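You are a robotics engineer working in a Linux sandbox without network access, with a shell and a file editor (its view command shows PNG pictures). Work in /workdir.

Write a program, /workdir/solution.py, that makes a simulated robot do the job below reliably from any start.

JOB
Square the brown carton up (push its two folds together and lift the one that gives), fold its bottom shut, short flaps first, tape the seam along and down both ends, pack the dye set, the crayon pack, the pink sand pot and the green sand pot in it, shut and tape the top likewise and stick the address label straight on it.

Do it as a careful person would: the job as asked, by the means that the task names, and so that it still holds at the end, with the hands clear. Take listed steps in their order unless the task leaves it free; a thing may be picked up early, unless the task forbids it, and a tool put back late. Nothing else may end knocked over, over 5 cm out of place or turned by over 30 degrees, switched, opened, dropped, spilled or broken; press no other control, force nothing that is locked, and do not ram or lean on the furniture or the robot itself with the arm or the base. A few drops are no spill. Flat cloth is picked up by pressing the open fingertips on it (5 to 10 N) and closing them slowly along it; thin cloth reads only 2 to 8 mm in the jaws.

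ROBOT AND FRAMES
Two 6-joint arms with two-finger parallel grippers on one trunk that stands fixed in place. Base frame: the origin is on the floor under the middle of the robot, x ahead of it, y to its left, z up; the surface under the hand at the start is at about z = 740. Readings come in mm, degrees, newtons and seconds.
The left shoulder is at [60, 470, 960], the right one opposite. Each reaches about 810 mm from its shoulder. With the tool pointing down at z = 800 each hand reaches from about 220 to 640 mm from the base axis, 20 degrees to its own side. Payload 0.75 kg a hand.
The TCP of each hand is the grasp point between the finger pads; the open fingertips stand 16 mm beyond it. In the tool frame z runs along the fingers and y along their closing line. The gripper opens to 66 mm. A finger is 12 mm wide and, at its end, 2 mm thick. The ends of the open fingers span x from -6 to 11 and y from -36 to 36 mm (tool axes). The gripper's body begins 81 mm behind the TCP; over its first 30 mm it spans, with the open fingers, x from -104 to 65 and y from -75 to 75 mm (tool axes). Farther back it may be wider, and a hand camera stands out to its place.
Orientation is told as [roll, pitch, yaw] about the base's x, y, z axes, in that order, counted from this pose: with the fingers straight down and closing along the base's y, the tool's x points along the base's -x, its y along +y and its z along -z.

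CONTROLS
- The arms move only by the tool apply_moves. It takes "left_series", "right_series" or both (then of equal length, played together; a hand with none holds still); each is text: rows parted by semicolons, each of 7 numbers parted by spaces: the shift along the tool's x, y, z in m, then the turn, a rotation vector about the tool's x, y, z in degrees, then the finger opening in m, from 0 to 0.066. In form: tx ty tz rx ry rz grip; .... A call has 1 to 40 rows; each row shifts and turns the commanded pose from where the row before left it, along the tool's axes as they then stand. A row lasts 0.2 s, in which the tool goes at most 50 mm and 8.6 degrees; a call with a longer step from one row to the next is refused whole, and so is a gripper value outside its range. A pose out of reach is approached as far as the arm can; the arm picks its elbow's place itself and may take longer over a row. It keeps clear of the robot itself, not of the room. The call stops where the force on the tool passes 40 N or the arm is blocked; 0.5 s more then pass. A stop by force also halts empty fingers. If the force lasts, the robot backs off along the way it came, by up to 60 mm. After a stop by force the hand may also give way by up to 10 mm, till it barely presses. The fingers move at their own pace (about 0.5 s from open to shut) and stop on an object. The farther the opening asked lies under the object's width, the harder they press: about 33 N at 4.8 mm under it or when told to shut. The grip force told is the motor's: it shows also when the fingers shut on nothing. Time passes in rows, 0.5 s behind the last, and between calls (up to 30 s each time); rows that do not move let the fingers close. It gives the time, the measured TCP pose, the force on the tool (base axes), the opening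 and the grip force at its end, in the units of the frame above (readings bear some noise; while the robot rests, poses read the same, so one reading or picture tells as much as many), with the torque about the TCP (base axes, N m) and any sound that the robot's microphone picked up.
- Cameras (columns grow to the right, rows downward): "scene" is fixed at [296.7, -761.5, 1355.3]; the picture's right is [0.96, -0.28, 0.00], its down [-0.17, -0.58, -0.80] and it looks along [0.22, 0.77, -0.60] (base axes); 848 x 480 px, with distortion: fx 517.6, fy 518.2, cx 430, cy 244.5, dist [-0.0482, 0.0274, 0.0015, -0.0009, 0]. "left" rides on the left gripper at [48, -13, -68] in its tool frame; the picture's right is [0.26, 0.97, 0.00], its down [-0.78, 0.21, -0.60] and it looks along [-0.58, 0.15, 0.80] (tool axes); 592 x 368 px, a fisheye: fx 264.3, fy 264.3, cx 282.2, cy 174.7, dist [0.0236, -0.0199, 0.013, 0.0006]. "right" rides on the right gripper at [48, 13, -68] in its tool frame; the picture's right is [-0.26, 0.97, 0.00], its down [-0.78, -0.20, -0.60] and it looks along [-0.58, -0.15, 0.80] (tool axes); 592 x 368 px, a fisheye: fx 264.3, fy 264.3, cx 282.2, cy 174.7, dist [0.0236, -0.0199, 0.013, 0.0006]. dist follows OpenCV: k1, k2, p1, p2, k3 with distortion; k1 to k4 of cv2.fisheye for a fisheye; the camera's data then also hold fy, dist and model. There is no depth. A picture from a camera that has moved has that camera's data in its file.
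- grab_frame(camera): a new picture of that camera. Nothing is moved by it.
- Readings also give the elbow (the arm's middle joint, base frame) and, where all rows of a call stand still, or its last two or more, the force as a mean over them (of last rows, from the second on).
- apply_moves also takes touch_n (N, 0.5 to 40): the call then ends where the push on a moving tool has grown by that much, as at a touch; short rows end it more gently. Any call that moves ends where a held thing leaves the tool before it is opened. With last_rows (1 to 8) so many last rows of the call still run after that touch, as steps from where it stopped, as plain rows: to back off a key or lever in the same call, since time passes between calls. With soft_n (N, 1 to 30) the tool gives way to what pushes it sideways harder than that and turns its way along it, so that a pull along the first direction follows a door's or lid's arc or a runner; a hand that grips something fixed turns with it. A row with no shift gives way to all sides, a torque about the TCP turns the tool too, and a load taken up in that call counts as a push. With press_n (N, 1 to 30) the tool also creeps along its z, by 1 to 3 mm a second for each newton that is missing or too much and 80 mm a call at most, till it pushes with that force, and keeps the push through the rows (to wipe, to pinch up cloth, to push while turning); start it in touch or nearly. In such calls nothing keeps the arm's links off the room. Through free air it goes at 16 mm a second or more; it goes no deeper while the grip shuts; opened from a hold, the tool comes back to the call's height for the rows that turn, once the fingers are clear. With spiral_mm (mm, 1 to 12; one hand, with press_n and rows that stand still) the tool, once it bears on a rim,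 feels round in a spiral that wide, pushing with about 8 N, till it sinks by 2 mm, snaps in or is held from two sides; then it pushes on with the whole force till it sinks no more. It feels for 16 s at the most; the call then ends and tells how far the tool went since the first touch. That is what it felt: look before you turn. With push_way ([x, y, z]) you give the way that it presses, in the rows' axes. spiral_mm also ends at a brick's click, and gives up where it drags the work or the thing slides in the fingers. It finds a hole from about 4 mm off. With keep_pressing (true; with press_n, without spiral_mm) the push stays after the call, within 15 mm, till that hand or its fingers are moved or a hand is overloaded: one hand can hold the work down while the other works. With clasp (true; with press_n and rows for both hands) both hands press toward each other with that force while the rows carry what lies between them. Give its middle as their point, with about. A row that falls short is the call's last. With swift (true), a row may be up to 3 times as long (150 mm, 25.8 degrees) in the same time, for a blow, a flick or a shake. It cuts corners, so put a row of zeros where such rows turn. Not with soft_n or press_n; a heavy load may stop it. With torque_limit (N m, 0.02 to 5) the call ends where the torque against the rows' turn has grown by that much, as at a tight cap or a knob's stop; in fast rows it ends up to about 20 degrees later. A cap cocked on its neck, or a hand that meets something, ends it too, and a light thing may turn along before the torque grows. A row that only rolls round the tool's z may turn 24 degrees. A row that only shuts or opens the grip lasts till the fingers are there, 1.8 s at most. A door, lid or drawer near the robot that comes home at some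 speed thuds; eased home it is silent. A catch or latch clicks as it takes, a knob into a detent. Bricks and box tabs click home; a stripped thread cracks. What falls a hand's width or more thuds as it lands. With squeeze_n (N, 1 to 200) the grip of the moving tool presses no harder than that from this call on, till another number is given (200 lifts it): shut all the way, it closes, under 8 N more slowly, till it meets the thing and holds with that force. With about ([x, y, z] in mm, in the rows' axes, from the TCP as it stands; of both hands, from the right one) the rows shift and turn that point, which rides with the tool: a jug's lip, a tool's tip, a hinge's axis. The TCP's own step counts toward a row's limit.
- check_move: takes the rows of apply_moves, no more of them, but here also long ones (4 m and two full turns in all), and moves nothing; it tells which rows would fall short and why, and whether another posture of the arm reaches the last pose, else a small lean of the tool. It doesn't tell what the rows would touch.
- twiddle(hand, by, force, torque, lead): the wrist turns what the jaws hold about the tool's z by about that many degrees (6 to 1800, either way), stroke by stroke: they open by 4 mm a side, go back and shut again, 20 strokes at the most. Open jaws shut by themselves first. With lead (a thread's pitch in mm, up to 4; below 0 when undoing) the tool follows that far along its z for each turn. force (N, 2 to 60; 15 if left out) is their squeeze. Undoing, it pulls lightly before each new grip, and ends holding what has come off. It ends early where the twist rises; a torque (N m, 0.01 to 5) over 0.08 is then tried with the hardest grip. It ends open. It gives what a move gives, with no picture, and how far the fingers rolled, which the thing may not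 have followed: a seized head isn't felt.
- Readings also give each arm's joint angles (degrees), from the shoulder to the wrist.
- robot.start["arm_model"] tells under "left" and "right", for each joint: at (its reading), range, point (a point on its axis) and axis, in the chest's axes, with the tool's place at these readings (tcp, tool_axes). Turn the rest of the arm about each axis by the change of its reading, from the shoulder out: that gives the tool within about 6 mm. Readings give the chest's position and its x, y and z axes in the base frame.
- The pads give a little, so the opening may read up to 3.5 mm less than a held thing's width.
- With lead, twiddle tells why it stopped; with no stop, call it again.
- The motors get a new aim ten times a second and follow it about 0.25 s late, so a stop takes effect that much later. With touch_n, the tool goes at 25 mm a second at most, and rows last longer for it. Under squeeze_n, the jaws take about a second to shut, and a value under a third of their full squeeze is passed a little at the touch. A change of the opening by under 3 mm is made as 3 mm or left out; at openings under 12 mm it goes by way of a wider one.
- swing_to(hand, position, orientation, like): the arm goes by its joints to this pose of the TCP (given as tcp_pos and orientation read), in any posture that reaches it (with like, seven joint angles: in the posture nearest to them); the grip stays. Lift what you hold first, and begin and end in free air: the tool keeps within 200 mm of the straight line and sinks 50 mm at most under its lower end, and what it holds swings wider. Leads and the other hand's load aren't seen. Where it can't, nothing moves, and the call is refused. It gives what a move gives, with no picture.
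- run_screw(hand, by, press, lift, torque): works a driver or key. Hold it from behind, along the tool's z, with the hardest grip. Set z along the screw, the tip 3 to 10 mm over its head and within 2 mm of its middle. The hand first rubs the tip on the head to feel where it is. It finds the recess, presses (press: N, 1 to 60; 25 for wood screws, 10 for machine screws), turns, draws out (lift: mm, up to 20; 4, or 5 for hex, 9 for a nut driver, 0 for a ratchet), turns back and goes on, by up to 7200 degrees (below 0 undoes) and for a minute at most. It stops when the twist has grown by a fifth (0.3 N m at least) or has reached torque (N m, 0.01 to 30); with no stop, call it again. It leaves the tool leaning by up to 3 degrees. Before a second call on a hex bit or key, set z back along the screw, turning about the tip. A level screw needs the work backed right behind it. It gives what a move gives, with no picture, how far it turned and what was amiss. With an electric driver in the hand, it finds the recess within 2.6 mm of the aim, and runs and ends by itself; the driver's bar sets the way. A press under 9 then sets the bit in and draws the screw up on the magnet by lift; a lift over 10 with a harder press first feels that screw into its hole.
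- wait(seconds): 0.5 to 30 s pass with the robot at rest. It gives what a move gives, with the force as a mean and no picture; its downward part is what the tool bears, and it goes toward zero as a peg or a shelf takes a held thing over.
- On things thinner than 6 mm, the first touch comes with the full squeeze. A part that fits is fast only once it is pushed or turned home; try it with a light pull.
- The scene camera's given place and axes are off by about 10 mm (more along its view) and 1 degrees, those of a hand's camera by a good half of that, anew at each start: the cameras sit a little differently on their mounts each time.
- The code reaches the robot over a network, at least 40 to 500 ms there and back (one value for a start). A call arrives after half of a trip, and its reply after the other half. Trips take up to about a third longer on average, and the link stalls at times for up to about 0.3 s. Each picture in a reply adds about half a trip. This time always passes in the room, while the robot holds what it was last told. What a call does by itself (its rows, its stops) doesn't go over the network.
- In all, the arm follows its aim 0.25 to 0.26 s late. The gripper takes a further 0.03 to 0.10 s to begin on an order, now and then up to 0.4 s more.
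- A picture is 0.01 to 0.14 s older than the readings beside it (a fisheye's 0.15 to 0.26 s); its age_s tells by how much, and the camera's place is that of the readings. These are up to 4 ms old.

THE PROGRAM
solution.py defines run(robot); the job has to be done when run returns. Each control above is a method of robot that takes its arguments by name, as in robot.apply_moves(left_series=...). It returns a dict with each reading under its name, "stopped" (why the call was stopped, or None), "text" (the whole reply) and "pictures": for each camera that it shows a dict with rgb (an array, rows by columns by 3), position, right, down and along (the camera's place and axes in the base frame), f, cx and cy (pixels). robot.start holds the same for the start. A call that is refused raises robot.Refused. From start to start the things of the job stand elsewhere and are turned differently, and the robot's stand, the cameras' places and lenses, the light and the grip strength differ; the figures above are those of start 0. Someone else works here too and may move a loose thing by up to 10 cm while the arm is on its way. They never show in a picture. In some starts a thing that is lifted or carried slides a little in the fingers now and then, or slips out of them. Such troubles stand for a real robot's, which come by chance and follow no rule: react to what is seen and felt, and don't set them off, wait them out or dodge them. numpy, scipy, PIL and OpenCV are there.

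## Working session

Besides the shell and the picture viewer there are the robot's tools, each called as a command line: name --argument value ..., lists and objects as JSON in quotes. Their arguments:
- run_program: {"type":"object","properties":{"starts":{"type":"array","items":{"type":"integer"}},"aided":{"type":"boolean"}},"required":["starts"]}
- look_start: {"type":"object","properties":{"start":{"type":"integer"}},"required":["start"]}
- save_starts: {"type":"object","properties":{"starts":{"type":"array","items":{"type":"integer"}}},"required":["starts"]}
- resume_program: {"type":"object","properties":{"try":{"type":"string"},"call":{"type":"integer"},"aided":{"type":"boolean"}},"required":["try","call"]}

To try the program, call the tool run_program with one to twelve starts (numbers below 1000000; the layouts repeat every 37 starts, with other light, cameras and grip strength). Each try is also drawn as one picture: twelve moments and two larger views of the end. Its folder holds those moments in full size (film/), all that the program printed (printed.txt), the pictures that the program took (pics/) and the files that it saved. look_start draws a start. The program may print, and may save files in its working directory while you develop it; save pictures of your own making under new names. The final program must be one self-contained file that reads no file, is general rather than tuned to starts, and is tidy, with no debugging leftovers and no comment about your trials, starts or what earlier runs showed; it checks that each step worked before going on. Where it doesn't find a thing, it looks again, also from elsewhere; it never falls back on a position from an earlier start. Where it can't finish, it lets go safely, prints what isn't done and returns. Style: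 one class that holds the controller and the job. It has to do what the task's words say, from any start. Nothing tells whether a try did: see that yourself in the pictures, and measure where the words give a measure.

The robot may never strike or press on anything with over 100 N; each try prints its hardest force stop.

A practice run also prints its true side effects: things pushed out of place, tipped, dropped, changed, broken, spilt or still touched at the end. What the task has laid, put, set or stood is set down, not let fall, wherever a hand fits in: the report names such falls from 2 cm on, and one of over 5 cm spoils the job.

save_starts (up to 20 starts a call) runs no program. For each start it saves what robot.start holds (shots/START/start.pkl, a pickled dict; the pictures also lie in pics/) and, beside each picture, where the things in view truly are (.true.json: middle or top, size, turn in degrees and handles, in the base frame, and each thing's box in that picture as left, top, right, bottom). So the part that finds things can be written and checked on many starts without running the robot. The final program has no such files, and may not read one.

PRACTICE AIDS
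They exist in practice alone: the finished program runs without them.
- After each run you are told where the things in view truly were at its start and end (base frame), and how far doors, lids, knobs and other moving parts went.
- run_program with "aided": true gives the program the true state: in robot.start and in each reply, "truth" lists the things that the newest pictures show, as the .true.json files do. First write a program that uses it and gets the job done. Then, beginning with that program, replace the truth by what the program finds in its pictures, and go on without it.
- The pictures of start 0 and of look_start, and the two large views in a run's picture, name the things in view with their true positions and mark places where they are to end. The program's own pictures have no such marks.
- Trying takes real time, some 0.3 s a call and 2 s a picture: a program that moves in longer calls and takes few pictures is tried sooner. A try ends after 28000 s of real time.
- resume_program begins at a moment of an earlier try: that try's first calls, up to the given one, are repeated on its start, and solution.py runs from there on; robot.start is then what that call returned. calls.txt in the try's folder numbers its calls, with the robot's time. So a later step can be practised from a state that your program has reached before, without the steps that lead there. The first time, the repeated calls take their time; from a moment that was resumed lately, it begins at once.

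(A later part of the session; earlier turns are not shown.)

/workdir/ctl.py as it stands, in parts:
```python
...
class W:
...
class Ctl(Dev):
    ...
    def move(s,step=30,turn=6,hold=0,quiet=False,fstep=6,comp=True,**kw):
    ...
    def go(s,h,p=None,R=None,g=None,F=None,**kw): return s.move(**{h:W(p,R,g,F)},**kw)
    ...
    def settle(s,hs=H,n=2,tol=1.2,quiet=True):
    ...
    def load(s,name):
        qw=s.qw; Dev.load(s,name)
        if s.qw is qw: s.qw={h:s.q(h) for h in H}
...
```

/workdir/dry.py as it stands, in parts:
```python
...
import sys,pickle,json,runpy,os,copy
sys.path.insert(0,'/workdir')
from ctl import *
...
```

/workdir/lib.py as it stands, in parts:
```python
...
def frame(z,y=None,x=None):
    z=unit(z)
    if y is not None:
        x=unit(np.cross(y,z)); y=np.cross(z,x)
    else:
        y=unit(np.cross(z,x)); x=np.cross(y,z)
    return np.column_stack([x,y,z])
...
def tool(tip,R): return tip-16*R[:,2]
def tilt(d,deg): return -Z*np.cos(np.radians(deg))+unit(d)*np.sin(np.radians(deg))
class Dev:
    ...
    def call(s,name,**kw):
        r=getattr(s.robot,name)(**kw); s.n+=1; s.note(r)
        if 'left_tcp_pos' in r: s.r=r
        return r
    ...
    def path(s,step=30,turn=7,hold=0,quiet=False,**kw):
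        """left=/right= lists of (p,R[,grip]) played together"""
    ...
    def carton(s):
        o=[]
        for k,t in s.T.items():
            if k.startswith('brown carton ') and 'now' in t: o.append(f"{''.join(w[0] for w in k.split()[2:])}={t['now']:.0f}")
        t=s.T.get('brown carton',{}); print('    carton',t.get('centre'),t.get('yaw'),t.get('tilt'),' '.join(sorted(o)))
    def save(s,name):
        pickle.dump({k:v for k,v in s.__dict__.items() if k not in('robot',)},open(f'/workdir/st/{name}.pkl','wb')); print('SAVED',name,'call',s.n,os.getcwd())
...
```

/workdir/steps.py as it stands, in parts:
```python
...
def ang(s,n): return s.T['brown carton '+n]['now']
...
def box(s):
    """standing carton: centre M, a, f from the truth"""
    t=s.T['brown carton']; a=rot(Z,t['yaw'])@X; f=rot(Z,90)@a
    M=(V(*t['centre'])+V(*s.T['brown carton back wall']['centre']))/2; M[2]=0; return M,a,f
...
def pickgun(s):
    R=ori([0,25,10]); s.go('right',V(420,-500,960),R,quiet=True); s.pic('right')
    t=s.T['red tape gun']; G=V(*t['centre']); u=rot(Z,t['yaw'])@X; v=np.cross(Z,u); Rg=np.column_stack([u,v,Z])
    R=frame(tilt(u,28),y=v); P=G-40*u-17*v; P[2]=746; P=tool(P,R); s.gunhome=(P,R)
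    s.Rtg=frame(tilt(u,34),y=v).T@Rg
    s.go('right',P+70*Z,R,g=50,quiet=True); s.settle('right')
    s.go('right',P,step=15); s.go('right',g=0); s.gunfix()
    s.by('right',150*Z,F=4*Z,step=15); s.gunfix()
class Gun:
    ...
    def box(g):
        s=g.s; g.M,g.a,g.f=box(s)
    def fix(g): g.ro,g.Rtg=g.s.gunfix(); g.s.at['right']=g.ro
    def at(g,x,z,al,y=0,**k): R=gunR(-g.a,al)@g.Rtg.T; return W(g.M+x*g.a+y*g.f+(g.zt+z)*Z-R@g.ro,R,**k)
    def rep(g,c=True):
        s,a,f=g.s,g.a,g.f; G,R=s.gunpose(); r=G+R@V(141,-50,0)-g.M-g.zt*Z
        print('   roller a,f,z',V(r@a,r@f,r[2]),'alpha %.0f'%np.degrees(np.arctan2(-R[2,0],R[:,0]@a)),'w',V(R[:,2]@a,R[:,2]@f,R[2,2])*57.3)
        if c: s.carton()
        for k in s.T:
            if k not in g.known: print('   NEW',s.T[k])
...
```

```bash
cd /workdir; cat > solution.py <<'E'
import sys; sys.path.insert(0,'/workdir')
from steps import *
def run(robot):
    s=Ctl(robot); s.load('gunmid'); g=Gun(s); at=g.at; a=g.a; f=g.f; M=g.M
    s.move(right=at(40,25,85),step=8,turn=4); g.fix()
    s.move(right=at(40,12,85,F=-6*Z),step=4); s.move(right=at(115,12,85),step=6); g.rep(0); s.move(right=at(112,40,85,F=0*Z),step=8)
    pL,RL=s.want['left']; s.go('left',pL+45*Z,F=0*Z); s.carton()
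    s.move(right=[at(150,30,100),at(150,-40,105)],step=12); s.move(right=at(60,-40,105),step=8); s.carton(); s.move(right=at(100,-40,105),step=12)
    M0=M; g.box(); a=g.a; f=g.f; M=g.M; print(M,a)
    tip=M-40*a+915*Z; RT=frame(tilt(rot(Z,-10)@a,48),x=-Z)
    s.move(left=W(tool(tip+25*Z,RT),RT),step=15); s.settle('left'); s.move(left=W(tool(tip,RT),F=-15*Z),step=5); s.carton()
    g.box(); a=g.a
    s.move(right=at(150,-55,150),step=12,turn=4); g.fix(); s.move(right=at(140,-55,150),step=8); g.rep(); s.save('farwall')
    s.move(right=at(126,-55,150),step=3); g.rep(0)
    for F in (2,4,6): s.move(right=at(126,-55,150,F=-F*a),step=4); g.rep(0)
    for z in (-40,-25,-10,0):
        s.move(right=at(126,z,150),step=4); g.rep(0)
    s.carton(); s.pic('scene')
    s.move(right=at(135,15,125,F=0*Z),step=4); g.rep(0)
    s.move(right=at(105,25,110),step=4); g.rep(0)
    s.move(right=at(105,12,110,F=-5*Z),step=4); g.rep(0)
    s.move(right=at(70,12,110,F=-5*Z),step=4); g.rep()
E
python3 dry.py gunmid && tail -3 /tmp/dry/log.txt
```

```text
Traceback (most recent call last):
  File "/workdir/dry.py", line 36, in <module>
    runpy.run_path('/workdir/solution.py')['run'](m)
    ~~~~~~~~~~~~~~~~~~~~~~~~~~~~~~~~~~~~~~~~~~~~~^^^
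  File "/workdir/solution.py", line 13, in run
    s.move(right=at(150,-55,150),step=12,turn=4); g.fix(); s.move(right=at(140,-55,150),step=8); g.rep(); s.save('farwall')
    ~~~~~~^^^^^^^^^^^^^^^^^^^^^^^^^^^^^^^^^^^^^^
  File "/workdir/ctl.py", line 50, in move
    return s.play(pts,hold,quiet,comp,**kw)
           ~~~~~~^^^^^^^^^^^^^^^^^^^^^^^^^^
  File "/workdir/ctl.py", line 78, in play
    q=q[0] if q else s.joints(h,p,R,q0); way=np.clip(way+(q-q0)/.12,-1,1) if comp else way; q0=q
                     ~~~~~~~~^^^^^^^^^^
  File "/workdir/ctl.py", line 21, in joints
    if q is None or (q<LIM[:,0]).any() or (q>LIM[:,1]).any(): raise RuntimeError(f'unreachable {h} {p} {rpy(R)} {q}')
                                                              ^^^^^^^^^^^^^^^^^^^^^^^^^^^^^^^^^^^^^^^^^^^^^^^^^^^^^^^
RuntimeError: unreachable right [ 628.1 -194.1  994.5] [ -51.3   45.  -144.5] None
```

```bash
cd /workdir; python3 - <<'E'
t=open('solution.py').read()
t=t.replace("at(60,-40,105),step=8)","at(50,-40,105),step=8)").replace("at(100,-40,105),step=12)","at(85,-40,105),step=12)\n    if os.environ.get('DRY'):\n        for k in ('brown carton','brown carton back wall'): s.T[k]['centre']=V(*s.T[k]['centre'])-72*a")
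t=t.replace("at(150,-55,150),step=12,turn=4); g.fix(); s.move(right=at(140,-55,150)","at(145,-55,145),step=12,turn=4); g.fix(); s.move(right=at(138,-55,145)").replace(",150)",",145)").replace(",150,F",",145,F")
open('solution.py','w').write(t)
E
python3 dry.py gunmid && tail -3 /tmp/dry/log.txt
```

```text
Traceback (most recent call last):
  File "/workdir/dry.py", line 36, in <module>
    runpy.run_path('/workdir/solution.py')['run'](m)
    ~~~~~~~~~~~~~~~~~~~~~~~~~~~~~~~~~~~~~~~~~~~~~^^^
  File "/workdir/solution.py", line 15, in run
    s.move(right=at(145,-55,145),step=12,turn=4); g.fix(); s.move(right=at(138,-55,145),step=8); g.rep(); s.save('farwall')
    ~~~~~~^^^^^^^^^^^^^^^^^^^^^^^^^^^^^^^^^^^^^^
  File "/workdir/ctl.py", line 50, in move
    return s.play(pts,hold,quiet,comp,**kw)
           ~~~~~~^^^^^^^^^^^^^^^^^^^^^^^^^^
  File "/workdir/ctl.py", line 78, in play
    q=q[0] if q else s.joints(h,p,R,q0); way=np.clip(way+(q-q0)/.12,-1,1) if comp else way; q0=q
                     ~~~~~~~~^^^^^^^^^^
  File "/workdir/ctl.py", line 21, in joints
    if q is None or (q<LIM[:,0]).any() or (q>LIM[:,1]).any(): raise RuntimeError(f'unreachable {h} {p} {rpy(R)} {q}')
                                                              ^^^^^^^^^^^^^^^^^^^^^^^^^^^^^^^^^^^^^^^^^^^^^^^^^^^^^^^
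RuntimeError: unreachable right [ 618.7 -191.9  953.2] [ -64.2   33.9 -151.9] None
```

```bash
cd /workdir; tail -12 /tmp/dry/log.txt | cut -c1-160; python3 - <<'E'
import pickle
d=pickle.load(open('/workdir/st/gunmid.pkl','rb'))
print(d['T']['brown carton'],d['T']['brown carton back wall'])
print([k for k in d['T']])
E
```

```text
   roller a,f,z [113.9  -9.   11.8] alpha 84 w [  1.  -57.3   0.4]
[155|355]  r p=[ 504.  -172.6 1169.3] e=[-13.6  -3.9  21. ] eo=[ 0.8 -2.6  0.8] F=[ 6.2  3.1 -2.8] g=21.6/22.5  
[156|357]  l p=[ 314.4 -128.7  988.2] e=[ 0.1 -3.1 13.3] eo=[-1.3  0.1  0.3] F=[-0.3  1.3 13.3] g=65.6/0.0  
    carton [361.0, -223.0, 864.0] -13.0 90 bbf=90 btf=-1 bw=93 fbf=90 ftf=2 lbf=90 ltf=-1 lw=87 rbf=92 rtf=1 rw=87
[157|360]  r p=[ 613.9 -194.6 1060.5] e=[-4.1 -2.8 12.5] eo=[ 1.  -1.5  0.5] F=[ 6.2  3.1 -2.8] g=21.6/22.5  
[158|364]  r p=[ 510.1 -171.3 1067.1] e=[-10.4  -2.   19.1] eo=[ 1.2 -2.5  0.5] F=[ 6.2  3.1 -2.8] g=21.6/22.5  
    carton [361.0, -223.0, 864.0] -13.0 90 bbf=90 btf=-1 bw=93 fbf=90 ftf=2 lbf=90 ltf=-1 lw=87 rbf=92 rtf=1 rw=87
[159|365]  r p=[ 548.9 -181.1 1061. ] e=[-5.8 -3.9 13.1] eo=[ 0.7 -1.6  0.3] F=[ 6.2  3.1 -2.8] g=21.6/22.5  
[ 311.3 -132.3    0. ] [ 1.  -0.2  0. ]
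[160|367]  l p=[ 261.  -121.4  950.7] e=[-0.4 -2.8 -0. ] eo=[-0.3  0.3  0.5] F=[-0.3  1.3 13.3] g=65.6/0.0  
[163|371]  l p=[ 257.1 -110.   884.4] e=[ -4.4   8.7 -41.3] eo=[4.  1.9 0.6] F=[-0.3  1.3 13.3] g=65.6/0.0  
    carton [ 290.8 -206.8  864. ] -13.0 90 bbf=90 btf=-1 bw=93 fbf=90 ftf=2 lbf=90 ltf=-1 lw=87 rbf=92 rtf=1 rw=87
{'name': 'brown carton', 'centre': [361.0, -223.0, 864.0], 'size': [220.0, 96.0, 4.0], 'yaw': -13.0, 'tilt': 90, 'foot_top_z': [816.0, 912.0]} {'name': 'brown carton back wall', 'centre': [402.0, -74.0, 864.0], 'moves': 'turns', 'axis': [0.0, 0.0, 1.0], 'pivot': [509.0, -101.0, 864.0], 'now': 92.6, 'shut_open': [90.0, 0.0]}
['brown carton', 'dye set', 'brown carton inside', 'crayon pack', 'sand pot', 'address label', 'brown carton left bottom flap', 'brown carton front bottom flap', 'brown carton left wall', 'brown carton back bottom flap', 'brown carton left top flap', 'brown carton back wall', 'brown carton front top flap', 'brown carton right bottom flap', 'brown carton right wall', 'brown carton right top flap', 'red tape gun', 'brown carton back top flap', 'label feeder']
```

```bash
cd /workdir; for r in 036 045; do echo == $r; cat runs/${r}_start9/solution.py | tail -n +3; tail -42 runs/${r}_start9/log.txt | cut -c1-150; done
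```

```text
== 036
def run(robot):
    s=Ctl(robot); s.load('rover'); M,a,f=back(s); print(M,a,f); zh=908
    s.go('left',g=50,hold=1,quiet=True); s.by('left',60*Z-130*a,quiet=True); s.carton()
    overbend(s,'right',-1,zh); s.save('bothover')
    s.by('right',-100*f+30*Z,quiet=True)
    longflaps(s,zh); s.pic('scene'); s.save('closed')
[102|234]  r p=[325.6 -52.9 884. ] e=[ 5.1 -2.2  2.2] eo=[ 0.3 -0.2 -0.3] F=[-2.  -5.2  3.1] g=0.0/18.2  
    carton [293.0, -162.0, 864.0] -46.0 90 bbf=1 btf=1 bw=93 fbf=-1 ftf=-0 lbf=133 ltf=-1 lw=87 rbf=92 rtf=1 rw=87
    carton [293.0, -161.0, 864.0] -46.0 90 bbf=1 btf=1 bw=93 fbf=-1 ftf=-0 lbf=133 ltf=-1 lw=87 rbf=92 rtf=1 rw=87
    carton [293.0, -161.0, 864.0] -46.0 90 bbf=1 btf=1 bw=93 fbf=-1 ftf=0 lbf=91 ltf=-1 lw=87 rbf=92 rtf=1 rw=87
SAVED bothover call 104 /workdir/runs/036_start9
[108|253]  l p=[365.6 -15.9 969.3] e=[ 0.  -1.2 -0. ] eo=[-0.5  0.2  0.3] F=[-0.6  0.2  4.8] g=2.7/23.0  
    carton [281.0, -171.0, 864.0] -46.0 90 bbf=1 btf=1 bw=93 fbf=-1 ftf=1 lbf=91 ltf=-1 lw=87 rbf=92 rtf=1 rw=87
[110|256]  l p=[366.6 -14.7 969.1] e=[ 1.   0.  -0.2] eo=[-0.1 -0.2  0.2] F=[0.9 3.7 4.3] g=2.7/22.7  
[110|256]  r p=[ 273.8 -175.4  973.1] e=[-0.8 -3.  -2.5] eo=[ 0.   0.8 -0.4] F=[-4.8 -5.9  0.4] g=56.4/0.2  
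    carton [280.0, -169.0, 867.0] -47.0 91 bbf=3 btf=1 bw=93 fbf=6 ftf=1 lbf=91 ltf=-1 lw=87 rbf=92 rtf=1 rw=87
[111|258]  l p=[375.5  -8.9 968.9] e=[ 9.9  5.8 -0.4] eo=[ 0.1 -0.2  1.1] F=[3.4 3.8 2.3] g=2.7/23.2  
[111|258]  r p=[ 283.1 -164.   970.1] e=[-3.8 -3.6 -1.8] eo=[-0.4  0.7  0.3] F=[-8.  -7.8  1.9] g=56.4/0.1  
    carton [291.0, -166.0, 873.0] -46.0 94 bbf=6 btf=1 bw=93 fbf=9 ftf=1 lbf=91 ltf=-1 lw=87 rbf=92 rtf=1 rw=87
[112|259]  l p=[385.6  -1.6 968.6] e=[20.  13.1 -0.7] eo=[ 0.6 -0.7  1.8] F=[5.  5.8 1.3] g=2.7/22.9  
[112|259]  r p=[ 292.3 -153.2  959.3] e=[-5.3 -3.1 -3.3] eo=[-0.6  0.5  0.8] F=[ -9.8 -10.9   2. ] g=56.4/0.0  
    carton [305.0, -158.0, 872.0] -45.0 93 bbf=7 btf=5 bw=93 fbf=13 ftf=1 lbf=91 ltf=-1 lw=87 rbf=92 rtf=1 rw=87
[113|261]  l p=[393.7   4.3 968.5] e=[28.1 19.  -0.8] eo=[ 1.1 -1.1  2.3] F=[6.9 9.  2.1] g=3.0/22.9  
[113|261]  r p=[ 298.3 -145.2  944.6] e=[-7.1 -2.6 -4.2] eo=[-1.2  0.5  1.6] F=[-11.5 -13.3   3.1] g=56.4/0.1  
    carton [318.0, -150.0, 865.0] -44.0 91 bbf=8 btf=8 bw=93 fbf=13 ftf=1 lbf=91 ltf=-1 lw=87 rbf=92 rtf=1 rw=87
[114|262]  l p=[400.5   9.9 968. ] e=[34.9 24.6 -1.3] eo=[ 1.8 -1.5  2.8] F=[6.2 9.1 4.6] g=3.2/22.8  
[114|262]  r p=[ 302.4 -141.4  927.1] e=[-6.9 -2.5 -5. ] eo=[-1.3  0.4  1.3] F=[-8.4 -7.   4.8] g=56.4/0.1  
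    carton [326.0, -144.0, 865.0] -44.0 91 bbf=9 btf=8 bw=93 fbf=4 ftf=0 lbf=91 ltf=-1 lw=87 rbf=92 rtf=1 rw=87
[115|265]  r p=[ 341.8 -181.   927.6] e=[-2.2 -6.2 -4.5] eo=[-1.5  0.6  0.7] F=[-6.3 -8.8  3. ] g=56.2/0.0  
[116|266]  r p=[ 341.1 -182.6  923.1] e=[-2.9 -7.8 -9. ] eo=[-1.7  0.9  0.3] F=[-3.6 -3.6  5. ] g=56.2/0.2  
    carton [334.0, -153.0, 864.0] -40.0 90 bbf=7 btf=2 bw=93 fbf=2 ftf=1 lbf=91 ltf=-1 lw=87 rbf=91 rtf=1 rw=87
SAVED front call 116 /workdir/runs/036_start9
[118|269]  l p=[364.3  -9.6 971.7] e=[ 4.8  3.8 -3.6] eo=[0.5 0.  0.9] F=[ 5.8 -2.8  0.1] g=65.9/0.0  
    carton [335.0, -151.0, 864.0] -35.0 88 bbf=7 btf=1 bw=93 fbf=2 ftf=-0 lbf=91 ltf=-1 lw=87 rbf=89 rtf=1 rw=87
[119|271]  l p=[363.  -16.8 974.9] e=[14.6 10.8  1. ] eo=[ 0.2 -0.3  2.1] F=[-0.9 12.6  0.5] g=65.9/1.2  
    carton [337.0, -151.0, 864.0] -35.0 87 bbf=12 btf=1 bw=93 fbf=2 ftf=-1 lbf=91 ltf=-1 lw=87 rbf=89 rtf=1 rw=87
[120|272]  l p=[356.8 -28.4 965.9] e=[17.8 11.2  1.1] eo=[ 0.3 -0.5  2.2] F=[ 1.  14.3  3.8] g=65.9/0.7  
    carton [337.0, -152.0, 864.0] -36.0 88 bbf=34 btf=1 bw=93 fbf=2 ftf=2 lbf=91 ltf=-1 lw=87 rbf=89 rtf=1 rw=87
[121|273]  l p=[353.  -35.  954.7] e=[19.5 11.7  4.1] eo=[ 0.2 -0.7  2. ] F=[ 0.6 10.7  5.1] g=65.9/0.6  
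    carton [336.0, -153.0, 864.0] -36.0 89 bbf=50 btf=1 bw=93 fbf=2 ftf=5 lbf=91 ltf=-1 lw=87 rbf=89 rtf=1 rw=87
[122|274]  l p=[349.3 -40.5 942.3] e=[17.8  8.7  6.8] eo=[ 0.1 -1.   1.4] F=[2.5 4.7 7.1] g=65.9/0.4  
    carton [336.0, -154.0, 864.0] -36.0 90 bbf=68 btf=1 bw=93 fbf=2 ftf=7 lbf=91 ltf=-1 lw=87 rbf=89 rtf=1 rw=87
[123|276]  l p=[334.4 -50.  935.8] e=[3.8 0.4 7.5] eo=[-0.5 -0.8 -0.2] F=[0.8 0.2 7. ] g=65.9/0.4  
    carton [336.0, -153.0, 864.0] -36.0 90 bbf=81 btf=2 bw=93 fbf=2 ftf=6 lbf=91 ltf=-1 lw=87 rbf=90 rtf=1 rw=87
[124|277]  l p=[330.8 -49.2 926.2] e=[ 0.2  1.2 -2.1] eo=[ 0.8 -0.9 -1.1] F=[ 0.7 -1.2 11.8] g=65.9/0.2  
    carton [337.0, -152.0, 864.0] -36.0 90 bbf=90 btf=2 bw=93 fbf=2 ftf=6 lbf=90 ltf=-1 lw=87 rbf=90 rtf=1 rw=87
    carton [337.0, -152.0, 864.0] -36.0 90 bbf=90 btf=2 bw=93 fbf=2 ftf=6 lbf=90 ltf=-1 lw=87 rbf=90 rtf=1 rw=87
SAVED closed call 126 /workdir/runs/036_start9
== 045
def run(robot):
    s=Ctl(robot); s.load('bothover'); zh=908
    turnbox(s,zh,V(385,-120,0),-35)
    longflaps(s,zh,skew=28); s.save('closed40')
    pickgun(s); s.move(right=W(s.want['right'][0]+120*Z)); s.pic('scene'); g=Gun(s); at=g.at; a=g.a
    s.move(right=[at(130,70,70,y=-100),at(90,45,95),at(30,45,95)],step=25,turn=5); s.settle('right'); s.pic('scene'); g.box(); g.fix(); g.rep(); s.save('gun40')
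    s.move(right=at(-10,25,95),step=8); g.rep(0)
    s.move(right=at(-10,12,95,F=-5*Z),step=4); g.rep(0)
    s.move(right=at(112,12,90,F=-5*Z+1.5*a),step=5,turn=3); g.rep(0)
    s.move(right=at(112,28,100,F=0*Z),step=6); g.rep(0)
    s.move(right=at(142,20,120),step=8,turn=4); g.rep(0)
    s.move(right=at(142,-8,150),step=8,turn=4); g.fix(); g.rep(0); s.pic('scene'); s.save('corner40')
    s.move(right=at(126,-8,150),step=4); g.rep(0)
    for F in (2,4): s.move(right=at(126-2*F,-8,150,F=-F*a),step=4); g.rep(0)
    for z in (-20,-30,-40,-50,-60,-70,-80):
        s.move(right=at(118,z,150),step=4); g.rep(0)
    s.carton(); s.pic('scene'); s.save('down40')
    s.move(right=[at(150,-60,150,F=0*Z),at(170,80,100)],step=10,turn=4); s.pic('scene')
[113|266]  l p=[405.7 -38.  969.1] e=[13.3  8.9 -3. ] eo=[ 0.  -1.1 -0.1] F=[-0.1 12.1  0.5] g=59.7/0.1  
[113|266]  r p=[ 318.8 -159.4  967.7] e=[-1.8 -3.2 -4.1] eo=[-0.5 -0.1  0.3] F=[ -7.9 -10.9  -1. ] g=59.7/0.0  
    carton [325.0, -188.0, 864.0] -36.0 90 bbf=10 btf=-1 bw=93 fbf=39 ftf=2 lbf=91 ltf=-1 lw=87 rbf=92 rtf=1 rw=87
[114|267]  l p=[397.3 -48.2 955.6] e=[14.  11.1 -6.8] eo=[ 0.8 -1.1 -0.4] F=[1.5 9.5 1.7] g=59.7/0.1  
[114|267]  r p=[ 327.4 -147.7  958. ] e=[-2.3 -4.  -4.1] eo=[-0.6  0.4  0.1] F=[-7.2 -8.4  2.9] g=59.7/0.6  
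    carton [314.0, -201.0, 864.0] -37.0 90 bbf=5 btf=-1 bw=93 fbf=65 ftf=2 lbf=91 ltf=-1 lw=87 rbf=92 rtf=1 rw=87
[115|268]  l p=[364.9 -71.3 936. ] e=[-11.9  -3.  -11.9] eo=[ 0.9  0.7 -2.1] F=[-1.   1.8  1.8] g=59.7/0.1  
[115|268]  r p=[ 335.7 -138.2  947.1] e=[-0.5 -3.5 -0.6] eo=[ 0.3  1.  -1.2] F=[-0.5 -1.5  5.3] g=59.4/0.1  
    carton [286.0, -233.0, 864.0] -39.0 90 bbf=2 btf=-1 bw=93 fbf=51 ftf=2 lbf=91 ltf=-1 lw=87 rbf=92 rtf=1 rw=87
[116|270]  l p=[368.9 -71.5 918.4] e=[ -4.8   1.1 -14. ] eo=[ 1.4  0.6 -1.2] F=[-1.5  0.5  2.4] g=59.7/0.1  
[116|270]  r p=[ 339.2 -135.6  929.5] e=[-0.1 -5.2 -2.6] eo=[ 0.   1.2 -1.6] F=[2.4 0.9 7.5] g=59.4/0.1  
    carton [282.0, -238.0, 864.0] -39.0 90 bbf=2 btf=-1 bw=93 fbf=66 ftf=2 lbf=91 ltf=-1 lw=87 rbf=92 rtf=1 rw=87
    carton [281.0, -239.0, 864.0] -39.0 90 bbf=2 btf=-1 bw=93 fbf=68 ftf=2 lbf=91 ltf=-1 lw=87 rbf=92 rtf=1 rw=87
    carton [286.0, -266.0, 863.0] -34.0 85 bbf=23 btf=-1 bw=93 fbf=72 ftf=2 lbf=113 ltf=-1 lw=87 rbf=91 rtf=1 rw=87
[119|284]  l p=[335.4 -97.1 996.6] e=[61.8 27.8 -3.3] eo=[0.5 0.1 6.9] F=[ 3.1 -3.9  1.5] g=65.6/0.0 stopped in row 3 (left hand): the arm was blocked
[120|286]  l p=[334.  -97.6 987.2] e=[60.4 27.3 57.3] eo=[-3.2  1.5  2.9] F=[-0.2 -1.2  2.6] g=65.3/0.0 stopped in row 6 (left hand): the arm was bloc
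    carton [287.0, -269.0, 862.0] -32.0 89 bbf=30 btf=-1 bw=93 fbf=68 ftf=2 lbf=107 ltf=-1 lw=87 rbf=89 rtf=1 rw=87
[121|287]  l p=[330.8 -99.2 986. ] e=[-3.2 -1.6 -1.2] eo=[-2.2  2.7  2.2] F=[ 5.  19.1  6.7] g=62.6/0.1  
    carton [288.0, -270.0, 863.0] -31.0 88 bbf=30 btf=-1 bw=93 fbf=69 ftf=2 lbf=110 ltf=-1 lw=87 rbf=89 rtf=1 rw=87
    carton [271.0, -287.0, 867.0] -27.0 84 bbf=35 btf=-1 bw=90 fbf=40 ftf=2 lbf=86 ltf=-1 lw=90 rbf=89 rtf=1 rw=90
SAVED closed40 call 122 /workdir/runs/045_start9
[128|300]  r p=[ 392.2 -535.1  762.6] e=[ -8.  -14.1   2.5] eo=[-3.4  2.4 -1.2] F=[-3.4  1.6  2.5] g=49.4/0.1  
[129|302]  r p=[ 393.5 -535.2  762.1] e=[ -6.7 -14.2   2. ] eo=[-3.8  2.3 -1.3] F=[-2.4  0.4  1. ] g=22.4/23.6  
   gun  roller [ 594.8 -516.4  769. ] in tool [-185.3  -12.7   80.2] slip(u,v,w) [ 3. -9.  5.] alpha -0 w [-0.  0. 57.]
[130|305]  r p=[ 409.5 -500.4  907.8] e=[ 9.3 20.6 -2.3] eo=[ 4.5 -2.1  3.2] F=[ 1.3  0.4 -8.9] g=21.6/23.1  
   gun  roller [ 613.  -482.3  895.2] in tool [-167.9  -29.9  113.1] slip(u,v,w) [0.7 2.2 0.4] alpha 5 w [ 6. -3. 57.]
[131|306]  r p=[ 417.4 -476.6 1026.4] e=[17.2 44.4 -3.7] eo=[ 7.3 -3.2  9.7] F=[ 1.7 -0.9 -7.8] g=21.6/23.6  
   gun  roller [ 617.8 -437.9 1016.6] in tool [-165.6  -33.1  115. ] slip(u,v,w) [ 0.8  2.8 -0.2] alpha 4 w [ 6. -5. 57.]
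[133|315]  r p=[ 371.6 -207.8 1162.9] e=[-7.5 31.9  6.2] eo=[ 8.6 -1.7  7.5] F=[ 5.9  1.1 -2. ] g=21.6/22.4  
   gun  roller [ 325.5 -232.7  948.1] in tool [-178.8  -32.2  115.9] slip(u,v,w) [4.6 0.3 0.6] alpha 85 w [-26. -51.   3.]
   roller a,f,z [11.2 -6.2 34.4] alpha 95 w [-39.9 -41.    2.9]
    carton [333.0, -303.0, 862.0] 17.0 81 bbf=21 btf=-1 bw=91 fbf=39 ftf=1 lbf=87 ltf=-1 lw=89 rbf=89 rtf=1 rw=89
SAVED gun40 call 136 /workdir/runs/045_start9
[137|320]  r p=[ 349.9 -210.5 1152.1] e=[-1.4 -0.1  4.4] eo=[-0.2  0.   0.1] F=[-5.9 -1.9 -6.2] g=21.6/23.5  
   roller a,f,z [-16.8  -2.8  28.3] alpha 97 w [  1.5 -57.3   1.1]
[138|322]  r p=[ 351.7 -212.3 1131.4] e=[ 0.4 -1.9 -3.3] eo=[-0.4 -1.4  1.4] F=[-0.2  0.  -1.7] g=21.6/22.9  
   roller a,f,z [-9.5 -8.   6.4] alpha 95 w [  2.  -57.2   1.8]
[139|327]  r p=[ 456.8 -181.9 1136.7] e=[ 6.4 -1.8 -1.8] eo=[-0.8 -1.2  1.4] F=[-8.7 -1.9 -6.8] g=21.6/22.8  
   roller a,f,z [114.9 -10.1   9.5] alpha 91 w [  3.3 -57.2   2. ]
[140|329]  r p=[ 483.8 -169.8 1151.1] e=[-1.4 -0.3  5.8] eo=[ 0.8 -2.9  1.4] F=[ 0.3  0.4 -2.9] g=21.6/23.3  
     {'right hand out of reach, approached as far as the arm can': 'row 6 (row 6: the arm is stretched; short by 3.0 mm and 1.0 degrees)'}
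   roller a,f,z [118.9  -0.1  30.3] alpha 99 w [  1.9 -57.3   0.7]
```

```bash
cd /workdir; cat >> steps.py <<'E'
def longflaps2(s,zh):
    M,a,f=box(s); zl=zh+4
    RR=frame(tilt(-a,30),x=-a); RL=frame(tilt(a,48),x=-Z)
    if abs(ik('right',M-77*f+1000*Z,RR)[5])>150: RR=RR@rot(Z,180)
    pr=M-77*f-55*a+(zl+42)*Z; pl=M+77*f-75*a+zl*Z
    s.move(right=[W(tool(pr+75*Z,RR),RR,50),W(tool(pr,RR))],left=[W(tool(pl+30*f+110*Z,RL),RL,0),W(tool(pl+30*f+55*Z,RL))],step=20,quiet=True); s.settle(); s.go('right',g=0,hold=1,quiet=True); s.go('right',F=-6*Z+2*f); s.carton()
    for d,z,F in ((0,55,3),(25,52,5),(45,42,4),(55,22,2),(57,2,0)):
        s.move(left=W(tool(pl-d*f+z*Z,RL),F=-F*f-(5-F)*Z),step=8); s.carton()
    s.move(left=W(F=-18*Z),right=W(F=0*Z,g=40),quiet=True); s.carton()
    M,a,f=box(s); pr=M-77*f-55*a+zl*Z
    s.move(right=[W(tool(pr+95*Z,RR)),W(tool(pr+95*Z-35*f,RR),g=0),W(tool(pr+55*Z-30*f,RR))],step=20,quiet=True)
    for d,z,F in ((0,55,3),(25,50,5),(45,40,4),(55,22,2),(57,2,0)):
        s.move(right=W(tool(pr+d*f+z*Z,RR),F=F*f-(5-F)*Z),left=W(F=-18*Z-.6*F*f),step=8); s.carton()
    s.go('right',F=-10*Z,quiet=True); s.call('wait',seconds=6); s.carton()
    M,a,f=box(s); tip=M-75*a+(zl+2)*Z
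    s.move(left=[W(s.want['left'][0]+55*Z+10*f,F=0*Z),W(tool(tip+60*Z,RL),g=66)],step=15,quiet=True); s.carton(); s.settle('left')
    s.move(left=W(tool(tip,RL),F=-5*Z),step=10,quiet=True); s.go('left',F=-14*Z); s.carton()
    s.move(right=[W(s.want['right'][0]+30*Z,F=0*Z),W(s.want['right'][0]+100*Z-80*f+40*a)],quiet=True); s.carton()
E
cat > solution.py <<'E'
import sys; sys.path.insert(0,'/workdir')
from steps import *
def run(robot):
    s=Ctl(robot); s.load('bothover'); zh=908
    longflaps2(s,zh); s.save('closed45')
    if ang(s,'front bottom flap')<85 and not os.environ.get('DRY'): return
    pickgun(s); s.move(right=W(s.want['right'][0]+120*Z)); s.pic('scene'); g=Gun(s); at=g.at; a=g.a
    s.move(right=[at(170,70,70,y=-80),at(130,45,100)],step=25,turn=5); s.settle('right'); s.pic('scene'); g.box(); g.fix(); g.rep(); s.save('gun45')
    s.move(right=[at(150,20,120),at(145,-55,150)],step=12,turn=4); g.fix(); s.move(right=at(138,-55,150),step=8); g.rep(); s.save('farwall')
    s.move(right=at(126,-55,150),step=3); g.rep(0)
    for F in (2,4,6): s.move(right=at(126,-55,150,F=-F*a),step=4); g.rep(0)
    for z in (-40,-25,-10,0):
        s.move(right=at(126,z,150),step=4); g.rep(0)
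    s.carton(); s.pic('scene')
    s.move(right=at(135,15,125,F=0*Z),step=4); g.rep(0)
    s.move(right=at(105,25,110),step=4); g.rep(0)
    s.move(right=at(105,12,110,F=-5*Z),step=4); g.rep(0)
    s.move(right=at(50,12,110,F=-5*Z),step=4); g.rep()
E
python3 dry.py bothover && tail -3 /tmp/dry/log.txt
```

```text
[158|350]  r p=[ 462.4 -214.8 1087.3] e=[-3.7 -0.9 -4.2] eo=[-3.1 -3.   2.5] F=[ 0.6  0.5 -3.2] g=0.0/18.1  
   roller a,f,z [61.5 -7.6  0.4] alpha 106 w [  2.5 -57.2   0.1]
    carton [293.0, -161.0, 864.0] -46.0 90 bbf=1 btf=1 bw=93 fbf=-1 ftf=0 lbf=91 ltf=-1 lw=87 rbf=92 rtf=1 rw=87dry ok, time 349.79999999999995
```

resume_program --try "036_start9" --call 104 --aided true

```text
start 9: the program ran to its end; ended at 293 s after 25 calls; force stops 3, the hardest at 47 N; side effects: party carton front bottom is still touched; picture: runs/047_start9/film.png
truly, at the start (base frame, mm): brown carton middle [437.0, -64.0, 742.0], turned -93.0 degrees; dye set middle [321.0, 134.0, 756.0], turned 102.0 degrees; brown carton inside top [395.0, -62.0, 818.0], turned -93.0 degrees; crayon pack middle [460.0, 193.0, 751.0], turned 107.0 degrees; sand pot middle [335.0, 304.0, 759.0], turned -78.0 degrees; sand pot middle [422.0, 339.0, 759.0], turned -13.0 degrees; address label middle [611.0, 151.0, 815.0], turned -103.0 degrees; brown carton left bottom flap middle [356.0, -25.0, 748.0], turned to 0.0 degrees (shut 90.0, open 0.0); brown carton front bottom flap middle [351.0, -60.0, 742.0], turned to 0.0 degrees (shut 90.0, open 0.0); brown carton left wall middle [439.0, -29.0, 748.0], turned to 2.0 degrees (shut 90.0, open 0.0); brown carton back bottom flap middle [343.0, -209.0, 751.0], turned to 0.0 degrees (shut 90.0, open 0.0);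 brown carton left top flap middle [521.0, -33.0, 748.0], turned to 0.0 degrees (shut 90.0, open 0.0); brown carton back wall middle [429.0, -214.0, 751.0], turned to 178.0 degrees (shut 90.0, open 0.0); brown carton front top flap middle [523.0, -69.0, 742.0], turned to 0.0 degrees (shut 90.0, open 0.0); brown carton right bottom flap middle [345.0, -245.0, 744.0], turned to -0.0 degrees (shut 90.0, open 0.0); brown carton right wall middle [427.0, -249.0, 744.0], turned to 2.0 degrees (shut 90.0, open 0.0)
truly, at the end (base frame, mm): brown carton middle [319.0, -73.0, 864.0], turned -18.0 degrees; dye set middle [288.0, 157.0, 756.0], turned 81.0 degrees; brown carton inside top [344.0, 0.0, 906.0], turned -18.0 degrees; crayon pack middle [461.0, 194.0, 751.0], turned 107.0 degrees; sand pot middle [422.0, 339.0, 759.0], turned -13.0 degrees; address label middle [611.0, 151.0, 815.0], turned -103.0 degrees; brown carton front bottom flap middle [319.0, -73.0, 950.0], turned to 0.3 degrees (shut 90.0, open 0.0); brown carton left bottom flap middle [276.0, 20.0, 908.0], turned to 91.0 degrees (shut 90.0, open 0.0); brown carton back bottom flap middle [370.0, 59.0, 948.0], turned to 18.0 degrees (shut 90.0, open 0.0); brown carton left wall middle [241.0, 34.0, 864.0], turned to 87.4 degrees (shut 90.0, open 0.0); brown carton right bottom flap middle [417.0, -23.0, 907.0], turned to 91.3 degrees (shut 90.0, open 0.0); brown carton back wall middle [374.0, 70.0, 864.0], turned to 92.6 degrees (shut 90.0, open 0.0); brown carton right wall middle [453.0, -37.0, 864.0], turned to 87.4 degrees (shut 90.0, open 0.0); brown carton left top flap middle [241.0, 34.0, 781.0], turned to 1.3 degrees (shut 90.0, open 0.0); brown carton front top flap middle [319.0, -73.0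, 778.0], turned to 0.2 degrees (shut 90.0, open 0.0); brown carton back top flap middle [373.0, 67.0, 778.0], turned to 6.0 degrees (shut 90.0, open 0.0)
truly, parts that move: brown carton left bottom flap turns from 90 (shut) to 0 (open) degrees: 0 at the start, 0 to 120.2 on the way, 91 at the end; brown carton front bottom flap turns from 90 (shut) to 0 (open) degrees: 0 at the start, -1.4 to 11.8 on the way, 0.3 at the end; brown carton left wall turns from 90 (shut) to 0 (open) degrees: 2 at the start, 2 to 87.4 on the way, 87.4 at the end; brown carton back bottom flap turns from 90 (shut) to 0 (open) degrees: 0 at the start, 0 to 45.9 on the way, 18 at the end; brown carton left top flap turns from 90 (shut) to 0 (open) degrees: 0 at the start, -1.2 to 1.3 on the way, 1.3 at the end; brown carton back wall turns from 90 (shut) to 0 (open) degrees: 178 at the start, 92.6 to 178 on the way, 92.6 at the end; brown carton front top flap turns from 90 (shut) to 0 (open) degrees: 0 at the start, -1.5 to 2.4 on the way, 0.2 at the end; brown carton right bottom flap turns from 90 (shut) to 0 (open) degrees: -0 at the start, -0 to 91.9 on the way, 91.3 at the end
```

```bash
cd /workdir; bash lg | cut -c1-160
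```

```text
[109|256]  r p=[ 264.7 -130.9  968.2] e=[ 2.2 -1.2  0.3] eo=[ 0.2 -0.2 -0.1] F=[3.5 2.1 0.7] g=2.4/23.0  
    carton [294.0, -161.0, 864.0] -47.0 90 bbf=1 btf=1 bw=93 fbf=-0 ftf=0 lbf=91 ltf=-1 lw=87 rbf=92 rtf=1 rw=87
[110|257]  l p=[354.5  15.4 975.5] e=[ 9.   9.4 -2.2] eo=[ 0.6 -0.1  1.1] F=[ 0.6 11.3  1.3] g=0.0/17.9  
    carton [293.0, -162.0, 864.0] -47.0 89 bbf=15 btf=1 bw=93 fbf=2 ftf=0 lbf=91 ltf=-1 lw=87 rbf=92 rtf=1 rw=87
[111|259]  l p=[333.6  -8.4 977.3] e=[6.1 3.  2.6] eo=[ 0.2 -0.3  0.3] F=[3.2 9.  1.1] g=0.0/18.0  
    carton [293.0, -163.0, 864.0] -47.0 88 bbf=36 btf=1 bw=93 fbf=4 ftf=-1 lbf=91 ltf=-1 lw=87 rbf=92 rtf=1 rw=87
[112|260]  l p=[310.  -27.8 968.8] e=[-3.2 -2.5  4.1] eo=[-0.3 -0.2 -0.8] F=[-1.3  4.7  0.6] g=0.0/18.0  
    carton [292.0, -163.0, 864.0] -47.0 90 bbf=46 btf=1 bw=93 fbf=2 ftf=2 lbf=90 ltf=-1 lw=87 rbf=91 rtf=1 rw=87
[113|262]  l p=[299.2 -33.5 938.9] e=[-6.8 -1.3 -5.8] eo=[ 0.5  0.4 -0.8] F=[ 0.2 -0.7  1.9] g=0.0/17.4  
    carton [293.0, -162.0, 864.0] -47.0 90 bbf=24 btf=1 bw=93 fbf=1 ftf=1 lbf=90 ltf=-1 lw=87 rbf=91 rtf=1 rw=87
[114|263]  l p=[303.3 -32.  920.2] e=[-1.2  1.6 -4.5] eo=[ 0.7  0.3 -0.3] F=[ 1.1 -1.1  5.1] g=0.0/17.3  
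    carton [293.0, -162.0, 864.0] -47.0 90 bbf=24 btf=1 bw=93 fbf=0 ftf=1 lbf=100 ltf=-1 lw=87 rbf=91 rtf=1 rw=87
    carton [249.0, -131.0, 864.0] -54.0 90 bbf=24 btf=1 bw=93 fbf=1 ftf=1 lbf=116 ltf=1 lw=87 rbf=91 rtf=1 rw=87
[117|268]  l p=[314.4 -13.3 893.6] e=[  9.9  20.3 -31.1] eo=[3.5 2.3 3.2] F=[ 0.8 13.6  4.3] g=0.0/17.6  
[117|268]  r p=[ 231.1 -101.6  981.7] e=[ 7.2 -7.1  0.8] eo=[-0.5 -0.2 -1.3] F=[ -8.7 -15.9   5.7] g=0.0/15.5  
    carton [265.0, -126.0, 864.0] -51.0 90 bbf=20 btf=8 bw=93 fbf=6 ftf=-0 lbf=119 ltf=1 lw=87 rbf=91 rtf=1 rw=87
[118|270]  l p=[332.1  -1.5 891.3] e=[ 27.6  32.1 -33.4] eo=[2.7 3.2 6.7] F=[ 5.3 18.3  8.7] g=0.0/17.3  
[118|270]  r p=[255.8 -90.8 981.3] e=[ 11.6 -11.    5.4] eo=[-0.7 -0.1 -2.2] F=[-12.5 -22.6   9.3] g=0.0/16.1  
    carton [287.0, -119.0, 864.0] -47.0 91 bbf=17 btf=17 bw=93 fbf=8 ftf=-2 lbf=119 ltf=1 lw=87 rbf=91 rtf=1 rw=87
[119|272]  l p=[344.2   6.  891.8] e=[ 39.7  39.6 -32.9] eo=[2.6 3.6 8.8] F=[0.9 0.2 2.3] g=0.0/17.4 stopped in row 3 (right hand): the force on the tool passed
[119|272]  r p=[271.  -84.9 981.4] e=[ 10.7 -16.8  15.5] eo=[-0.6 -0.2 -2.9] F=[2.4 1.2 5. ] g=0.0/0.0 stopped in row 3 (right hand): the force on the tool pass
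    carton [300.0, -117.0, 867.0] -45.0 93 bbf=14 btf=17 bw=93 fbf=11 ftf=-1 lbf=120 ltf=0 lw=87 rbf=91 rtf=1 rw=87
[120|274]  l p=[352.7  13.9 892.6] e=[8.5 7.9 0.8] eo=[-1.5  1.6  3.7] F=[ 0.2  8.2 21.5] g=0.0/17.5  
[120|274]  r p=[274.6 -70.6 965. ] e=[ 6.2 -8.4 17.1] eo=[ 1.6 -0.9 -1.6] F=[-10.4 -24.   19.8] g=0.0/0.1  
    carton [315.0, -112.0, 872.0] -41.0 95 bbf=14 btf=17 bw=93 fbf=12 ftf=-1 lbf=120 ltf=1 lw=87 rbf=91 rtf=1 rw=87
[121|275]  l p=[353.8  14.5 892.6] e=[9.6 8.5 0.8] eo=[-1.6  1.9  4. ] F=[-0.3  1.4  2. ] g=0.0/17.8 stopped in row 3 (right hand): the force on the tool passed
[121|275]  r p=[273.1 -70.3 962.9] e=[ 3.1 -9.3 35. ] eo=[ 2.1 -0.7 -1.7] F=[-3.3 -3.7  0. ] g=0.0/0.0 stopped in row 3 (right hand): the force on the tool pass
    carton [316.0, -111.0, 873.0] -41.0 95 bbf=14 btf=16 bw=93 fbf=11 ftf=-1 lbf=120 ltf=1 lw=87 rbf=91 rtf=1 rw=87
    carton [316.0, -111.0, 875.0] -42.0 96 bbf=15 btf=15 bw=93 fbf=8 ftf=-1 lbf=120 ltf=1 lw=87 rbf=91 rtf=1 rw=87
    carton [314.0, -77.0, 864.0] -34.0 90 bbf=18 btf=15 bw=93 fbf=0 ftf=-0 lbf=91 ltf=1 lw=87 rbf=91 rtf=1 rw=87
[127|290]  l p=[309.9  -1.6 984.4] e=[ 4.9 -4.3 59.7] eo=[-6.4 -0.9  2.3] F=[ 0.3  1.  -1. ] g=65.9/0.2 stopped in row 6 (left hand): the force on the tool pass
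[128|291]  l p=[301.7  -3.1 975. ] e=[-8.2 -1.5 -9.4] eo=[ 1.6  1.4 -0.5] F=[0.5 0.4 0.9] g=65.9/0.1  
    carton [319.0, -74.0, 864.0] -19.0 90 bbf=18 btf=15 bw=93 fbf=0 ftf=0 lbf=91 ltf=1 lw=87 rbf=91 rtf=1 rw=87
    carton [319.0, -73.0, 864.0] -18.0 90 bbf=18 btf=15 bw=93 fbf=0 ftf=0 lbf=91 ltf=1 lw=87 rbf=91 rtf=1 rw=87
SAVED closed45 call 129 /workdir/runs/047_start9
```

```bash
cd /workdir; python3 - <<'E'
t=open('steps.py').read()
t=t.replace("((0,55,3),(25,52,5),(45,42,4),(55,22,2),(57,2,0))","((0,52,3),(20,46,5),(36,34,3),(45,18,1),(48,2,0))").replace("((0,55,3),(25,50,5),(45,40,4),(55,22,2),(57,2,0))","((0,52,3),(20,46,5),(36,34,3),(45,18,1),(48,2,0))")
t=t.replace("    s.move(left=W(F=-18*Z),right=W(F=0*Z,g=40),quiet=True); s.carton()\n","    need(s,'back bottom flap',85)\n    s.move(left=W(F=-18*Z),right=W(F=0*Z,g=40),quiet=True); s.carton()\n")
t=t.replace("    s.go('right',F=-10*Z,quiet=True); s.call('wait',seconds=6)","    need(s,'front bottom flap',85); s.go('right',F=-10*Z,quiet=True); s.call('wait',seconds=6)")
t+='''def need(s,n,v):
    if ang(s,n)<v and not os.environ.get('DRY'): s.pic('scene'); raise RuntimeError(n)
'''
open('steps.py','w').write(t)
E
python3 dry.py bothover >/dev/null
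```

```text
dry ok, time 349.39999999999986
```

resume_program --try "036_start9" --call 104 --aided true

```text
start 9: the program crashed; ended at 274 s after 18 calls; force stops 0; side effects: party carton left bottom is still touched; party carton back bottom is still touched; party carton front bottom is still touched; picture: runs/048_start9/film.png
truly, at the start (base frame, mm): brown carton middle [437.0, -64.0, 742.0], turned -93.0 degrees; dye set middle [321.0, 134.0, 756.0], turned 102.0 degrees; brown carton inside top [395.0, -62.0, 818.0], turned -93.0 degrees; crayon pack middle [460.0, 193.0, 751.0], turned 107.0 degrees; sand pot middle [335.0, 304.0, 759.0], turned -78.0 degrees; sand pot middle [422.0, 339.0, 759.0], turned -13.0 degrees; address label middle [611.0, 151.0, 815.0], turned -103.0 degrees; brown carton left bottom flap middle [356.0, -25.0, 748.0], turned to 0.0 degrees (shut 90.0, open 0.0); brown carton front bottom flap middle [351.0, -60.0, 742.0], turned to 0.0 degrees (shut 90.0, open 0.0); brown carton left wall middle [439.0, -29.0, 748.0], turned to 2.0 degrees (shut 90.0, open 0.0); brown carton back bottom flap middle [343.0, -209.0, 751.0], turned to 0.0 degrees (shut 90.0, open 0.0); brown carton left top flap middle [521.0, -33.0, 748.0], turned to 0.0 degrees (shut 90.0, open 0.0); brown carton back wall middle [429.0, -214.0, 751.0], turned to 178.0 degrees (shut 90.0, open 0.0); brown carton front top flap middle [523.0, -69.0, 742.0], turned to 0.0 degrees (shut 90.0, open 0.0); brown carton right bottom flap middle [345.0, -245.0, 744.0], turned to -0.0 degrees (shut 90.0, open 0.0); brown carton right wall middle [427.0, -249.0, 744.0], turned to 2.0 degrees (shut 90.0, open 0.0)
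truly, at the end (base frame, mm): brown carton middle [322.0, -92.0, 864.0], turned -37.0 degrees; dye set middle [321.0, 140.0, 756.0], turned 103.0 degrees; brown carton inside top [369.0, -31.0, 906.0], turned -37.0 degrees; crayon pack middle [461.0, 194.0, 751.0], turned 107.0 degrees; sand pot middle [335.0, 304.0, 759.0], turned -78.0 degrees; sand pot middle [422.0, 339.0, 759.0], turned -13.0 degrees; address label middle [611.0, 151.0, 815.0], turned -103.0 degrees; brown carton front bottom flap middle [325.0, -89.0, 950.0], turned to 6.8 degrees (shut 90.0, open 0.0); brown carton left bottom flap middle [309.0, 13.0, 890.0], turned to 118.8 degrees (shut 90.0, open 0.0); brown carton left wall middle [283.0, 35.0, 864.0], turned to 87.4 degrees (shut 90.0, open 0.0); brown carton back bottom flap middle [402.0, 1.0, 934.0], turned to 55.4 degrees (shut 90.0, open 0.0); brown carton right bottom flap middle [431.0, -77.0, 907.0], turned to 91.3 degrees (shut 90.0, open 0.0); brown carton left top flap middle [283.0, 35.0, 782.0], turned to 0.1 degrees (shut 90.0, open 0.0); brown carton front top flap middle [322.0, -93.0, 778.0], turned to -1.5 degrees (shut 90.0, open 0.0); brown carton back wall middle [421.0, 25.0, 864.0], turned to 92.6 degrees (shut 90.0, open 0.0); brown carton right wall middle [461.0, -101.0, 864.0], turned to 87.4 degrees (shut 90.0, open 0.0)
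truly, parts that move: brown carton left bottom flap turns from 90 (shut) to 0 (open) degrees: 0 at the start, 0 to 119.3 on the way, 118.8 at the end; brown carton front bottom flap turns from 90 (shut) to 0 (open) degrees: 0 at the start, -1.4 to 6.8 on the way, 6.8 at the end; brown carton left wall turns from 90 (shut) to 0 (open) degrees: 2 at the start, 2 to 87.4 on the way, 87.4 at the end; brown carton back bottom flap turns from 90 (shut) to 0 (open) degrees: 0 at the start, 0 to 90.4 on the way, 55.4 at the end; brown carton left top flap turns from 90 (shut) to 0 (open) degrees: 0 at the start, -1.2 to 0.1 on the way, 0.1 at the end; brown carton back wall turns from 90 (shut) to 0 (open) degrees: 178 at the start, 92.6 to 178 on the way, 92.6 at the end; brown carton front top flap turns from 90 (shut) to 0 (open) degrees: 0 at the start, -1.5 to 2.8 on the way, -1.5 at the end; brown carton right bottom flap turns from 90 (shut) to 0 (open) degrees: -0 at the start, -0 to 91.9 on the way, 91.3 at the end
Traceback (most recent call last):
  File "solution.py", line 5, in run
    longflaps2(s,zh); s.save('closed45')
    ~~~~~~~~~~^^^^^^
  File "/workdir/steps.py", line 158, in longflaps2
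    need(s,'front bottom flap',85); s.go('right',F=-10*Z,quiet=True); s.call('wait',seconds=6); s.carton()
    ~~~~^^^^^^^^^^^^^^^^^^^^^^^^^^
  File "/workdir/steps.py", line 164, in need
    if ang(s,n)<v and not os.environ.get('DRY'): s.pic('scene'); raise RuntimeError(n)
                                                                 ^^^^^^^^^^^^^^^^^^^^^
RuntimeError: front bottom flap
```

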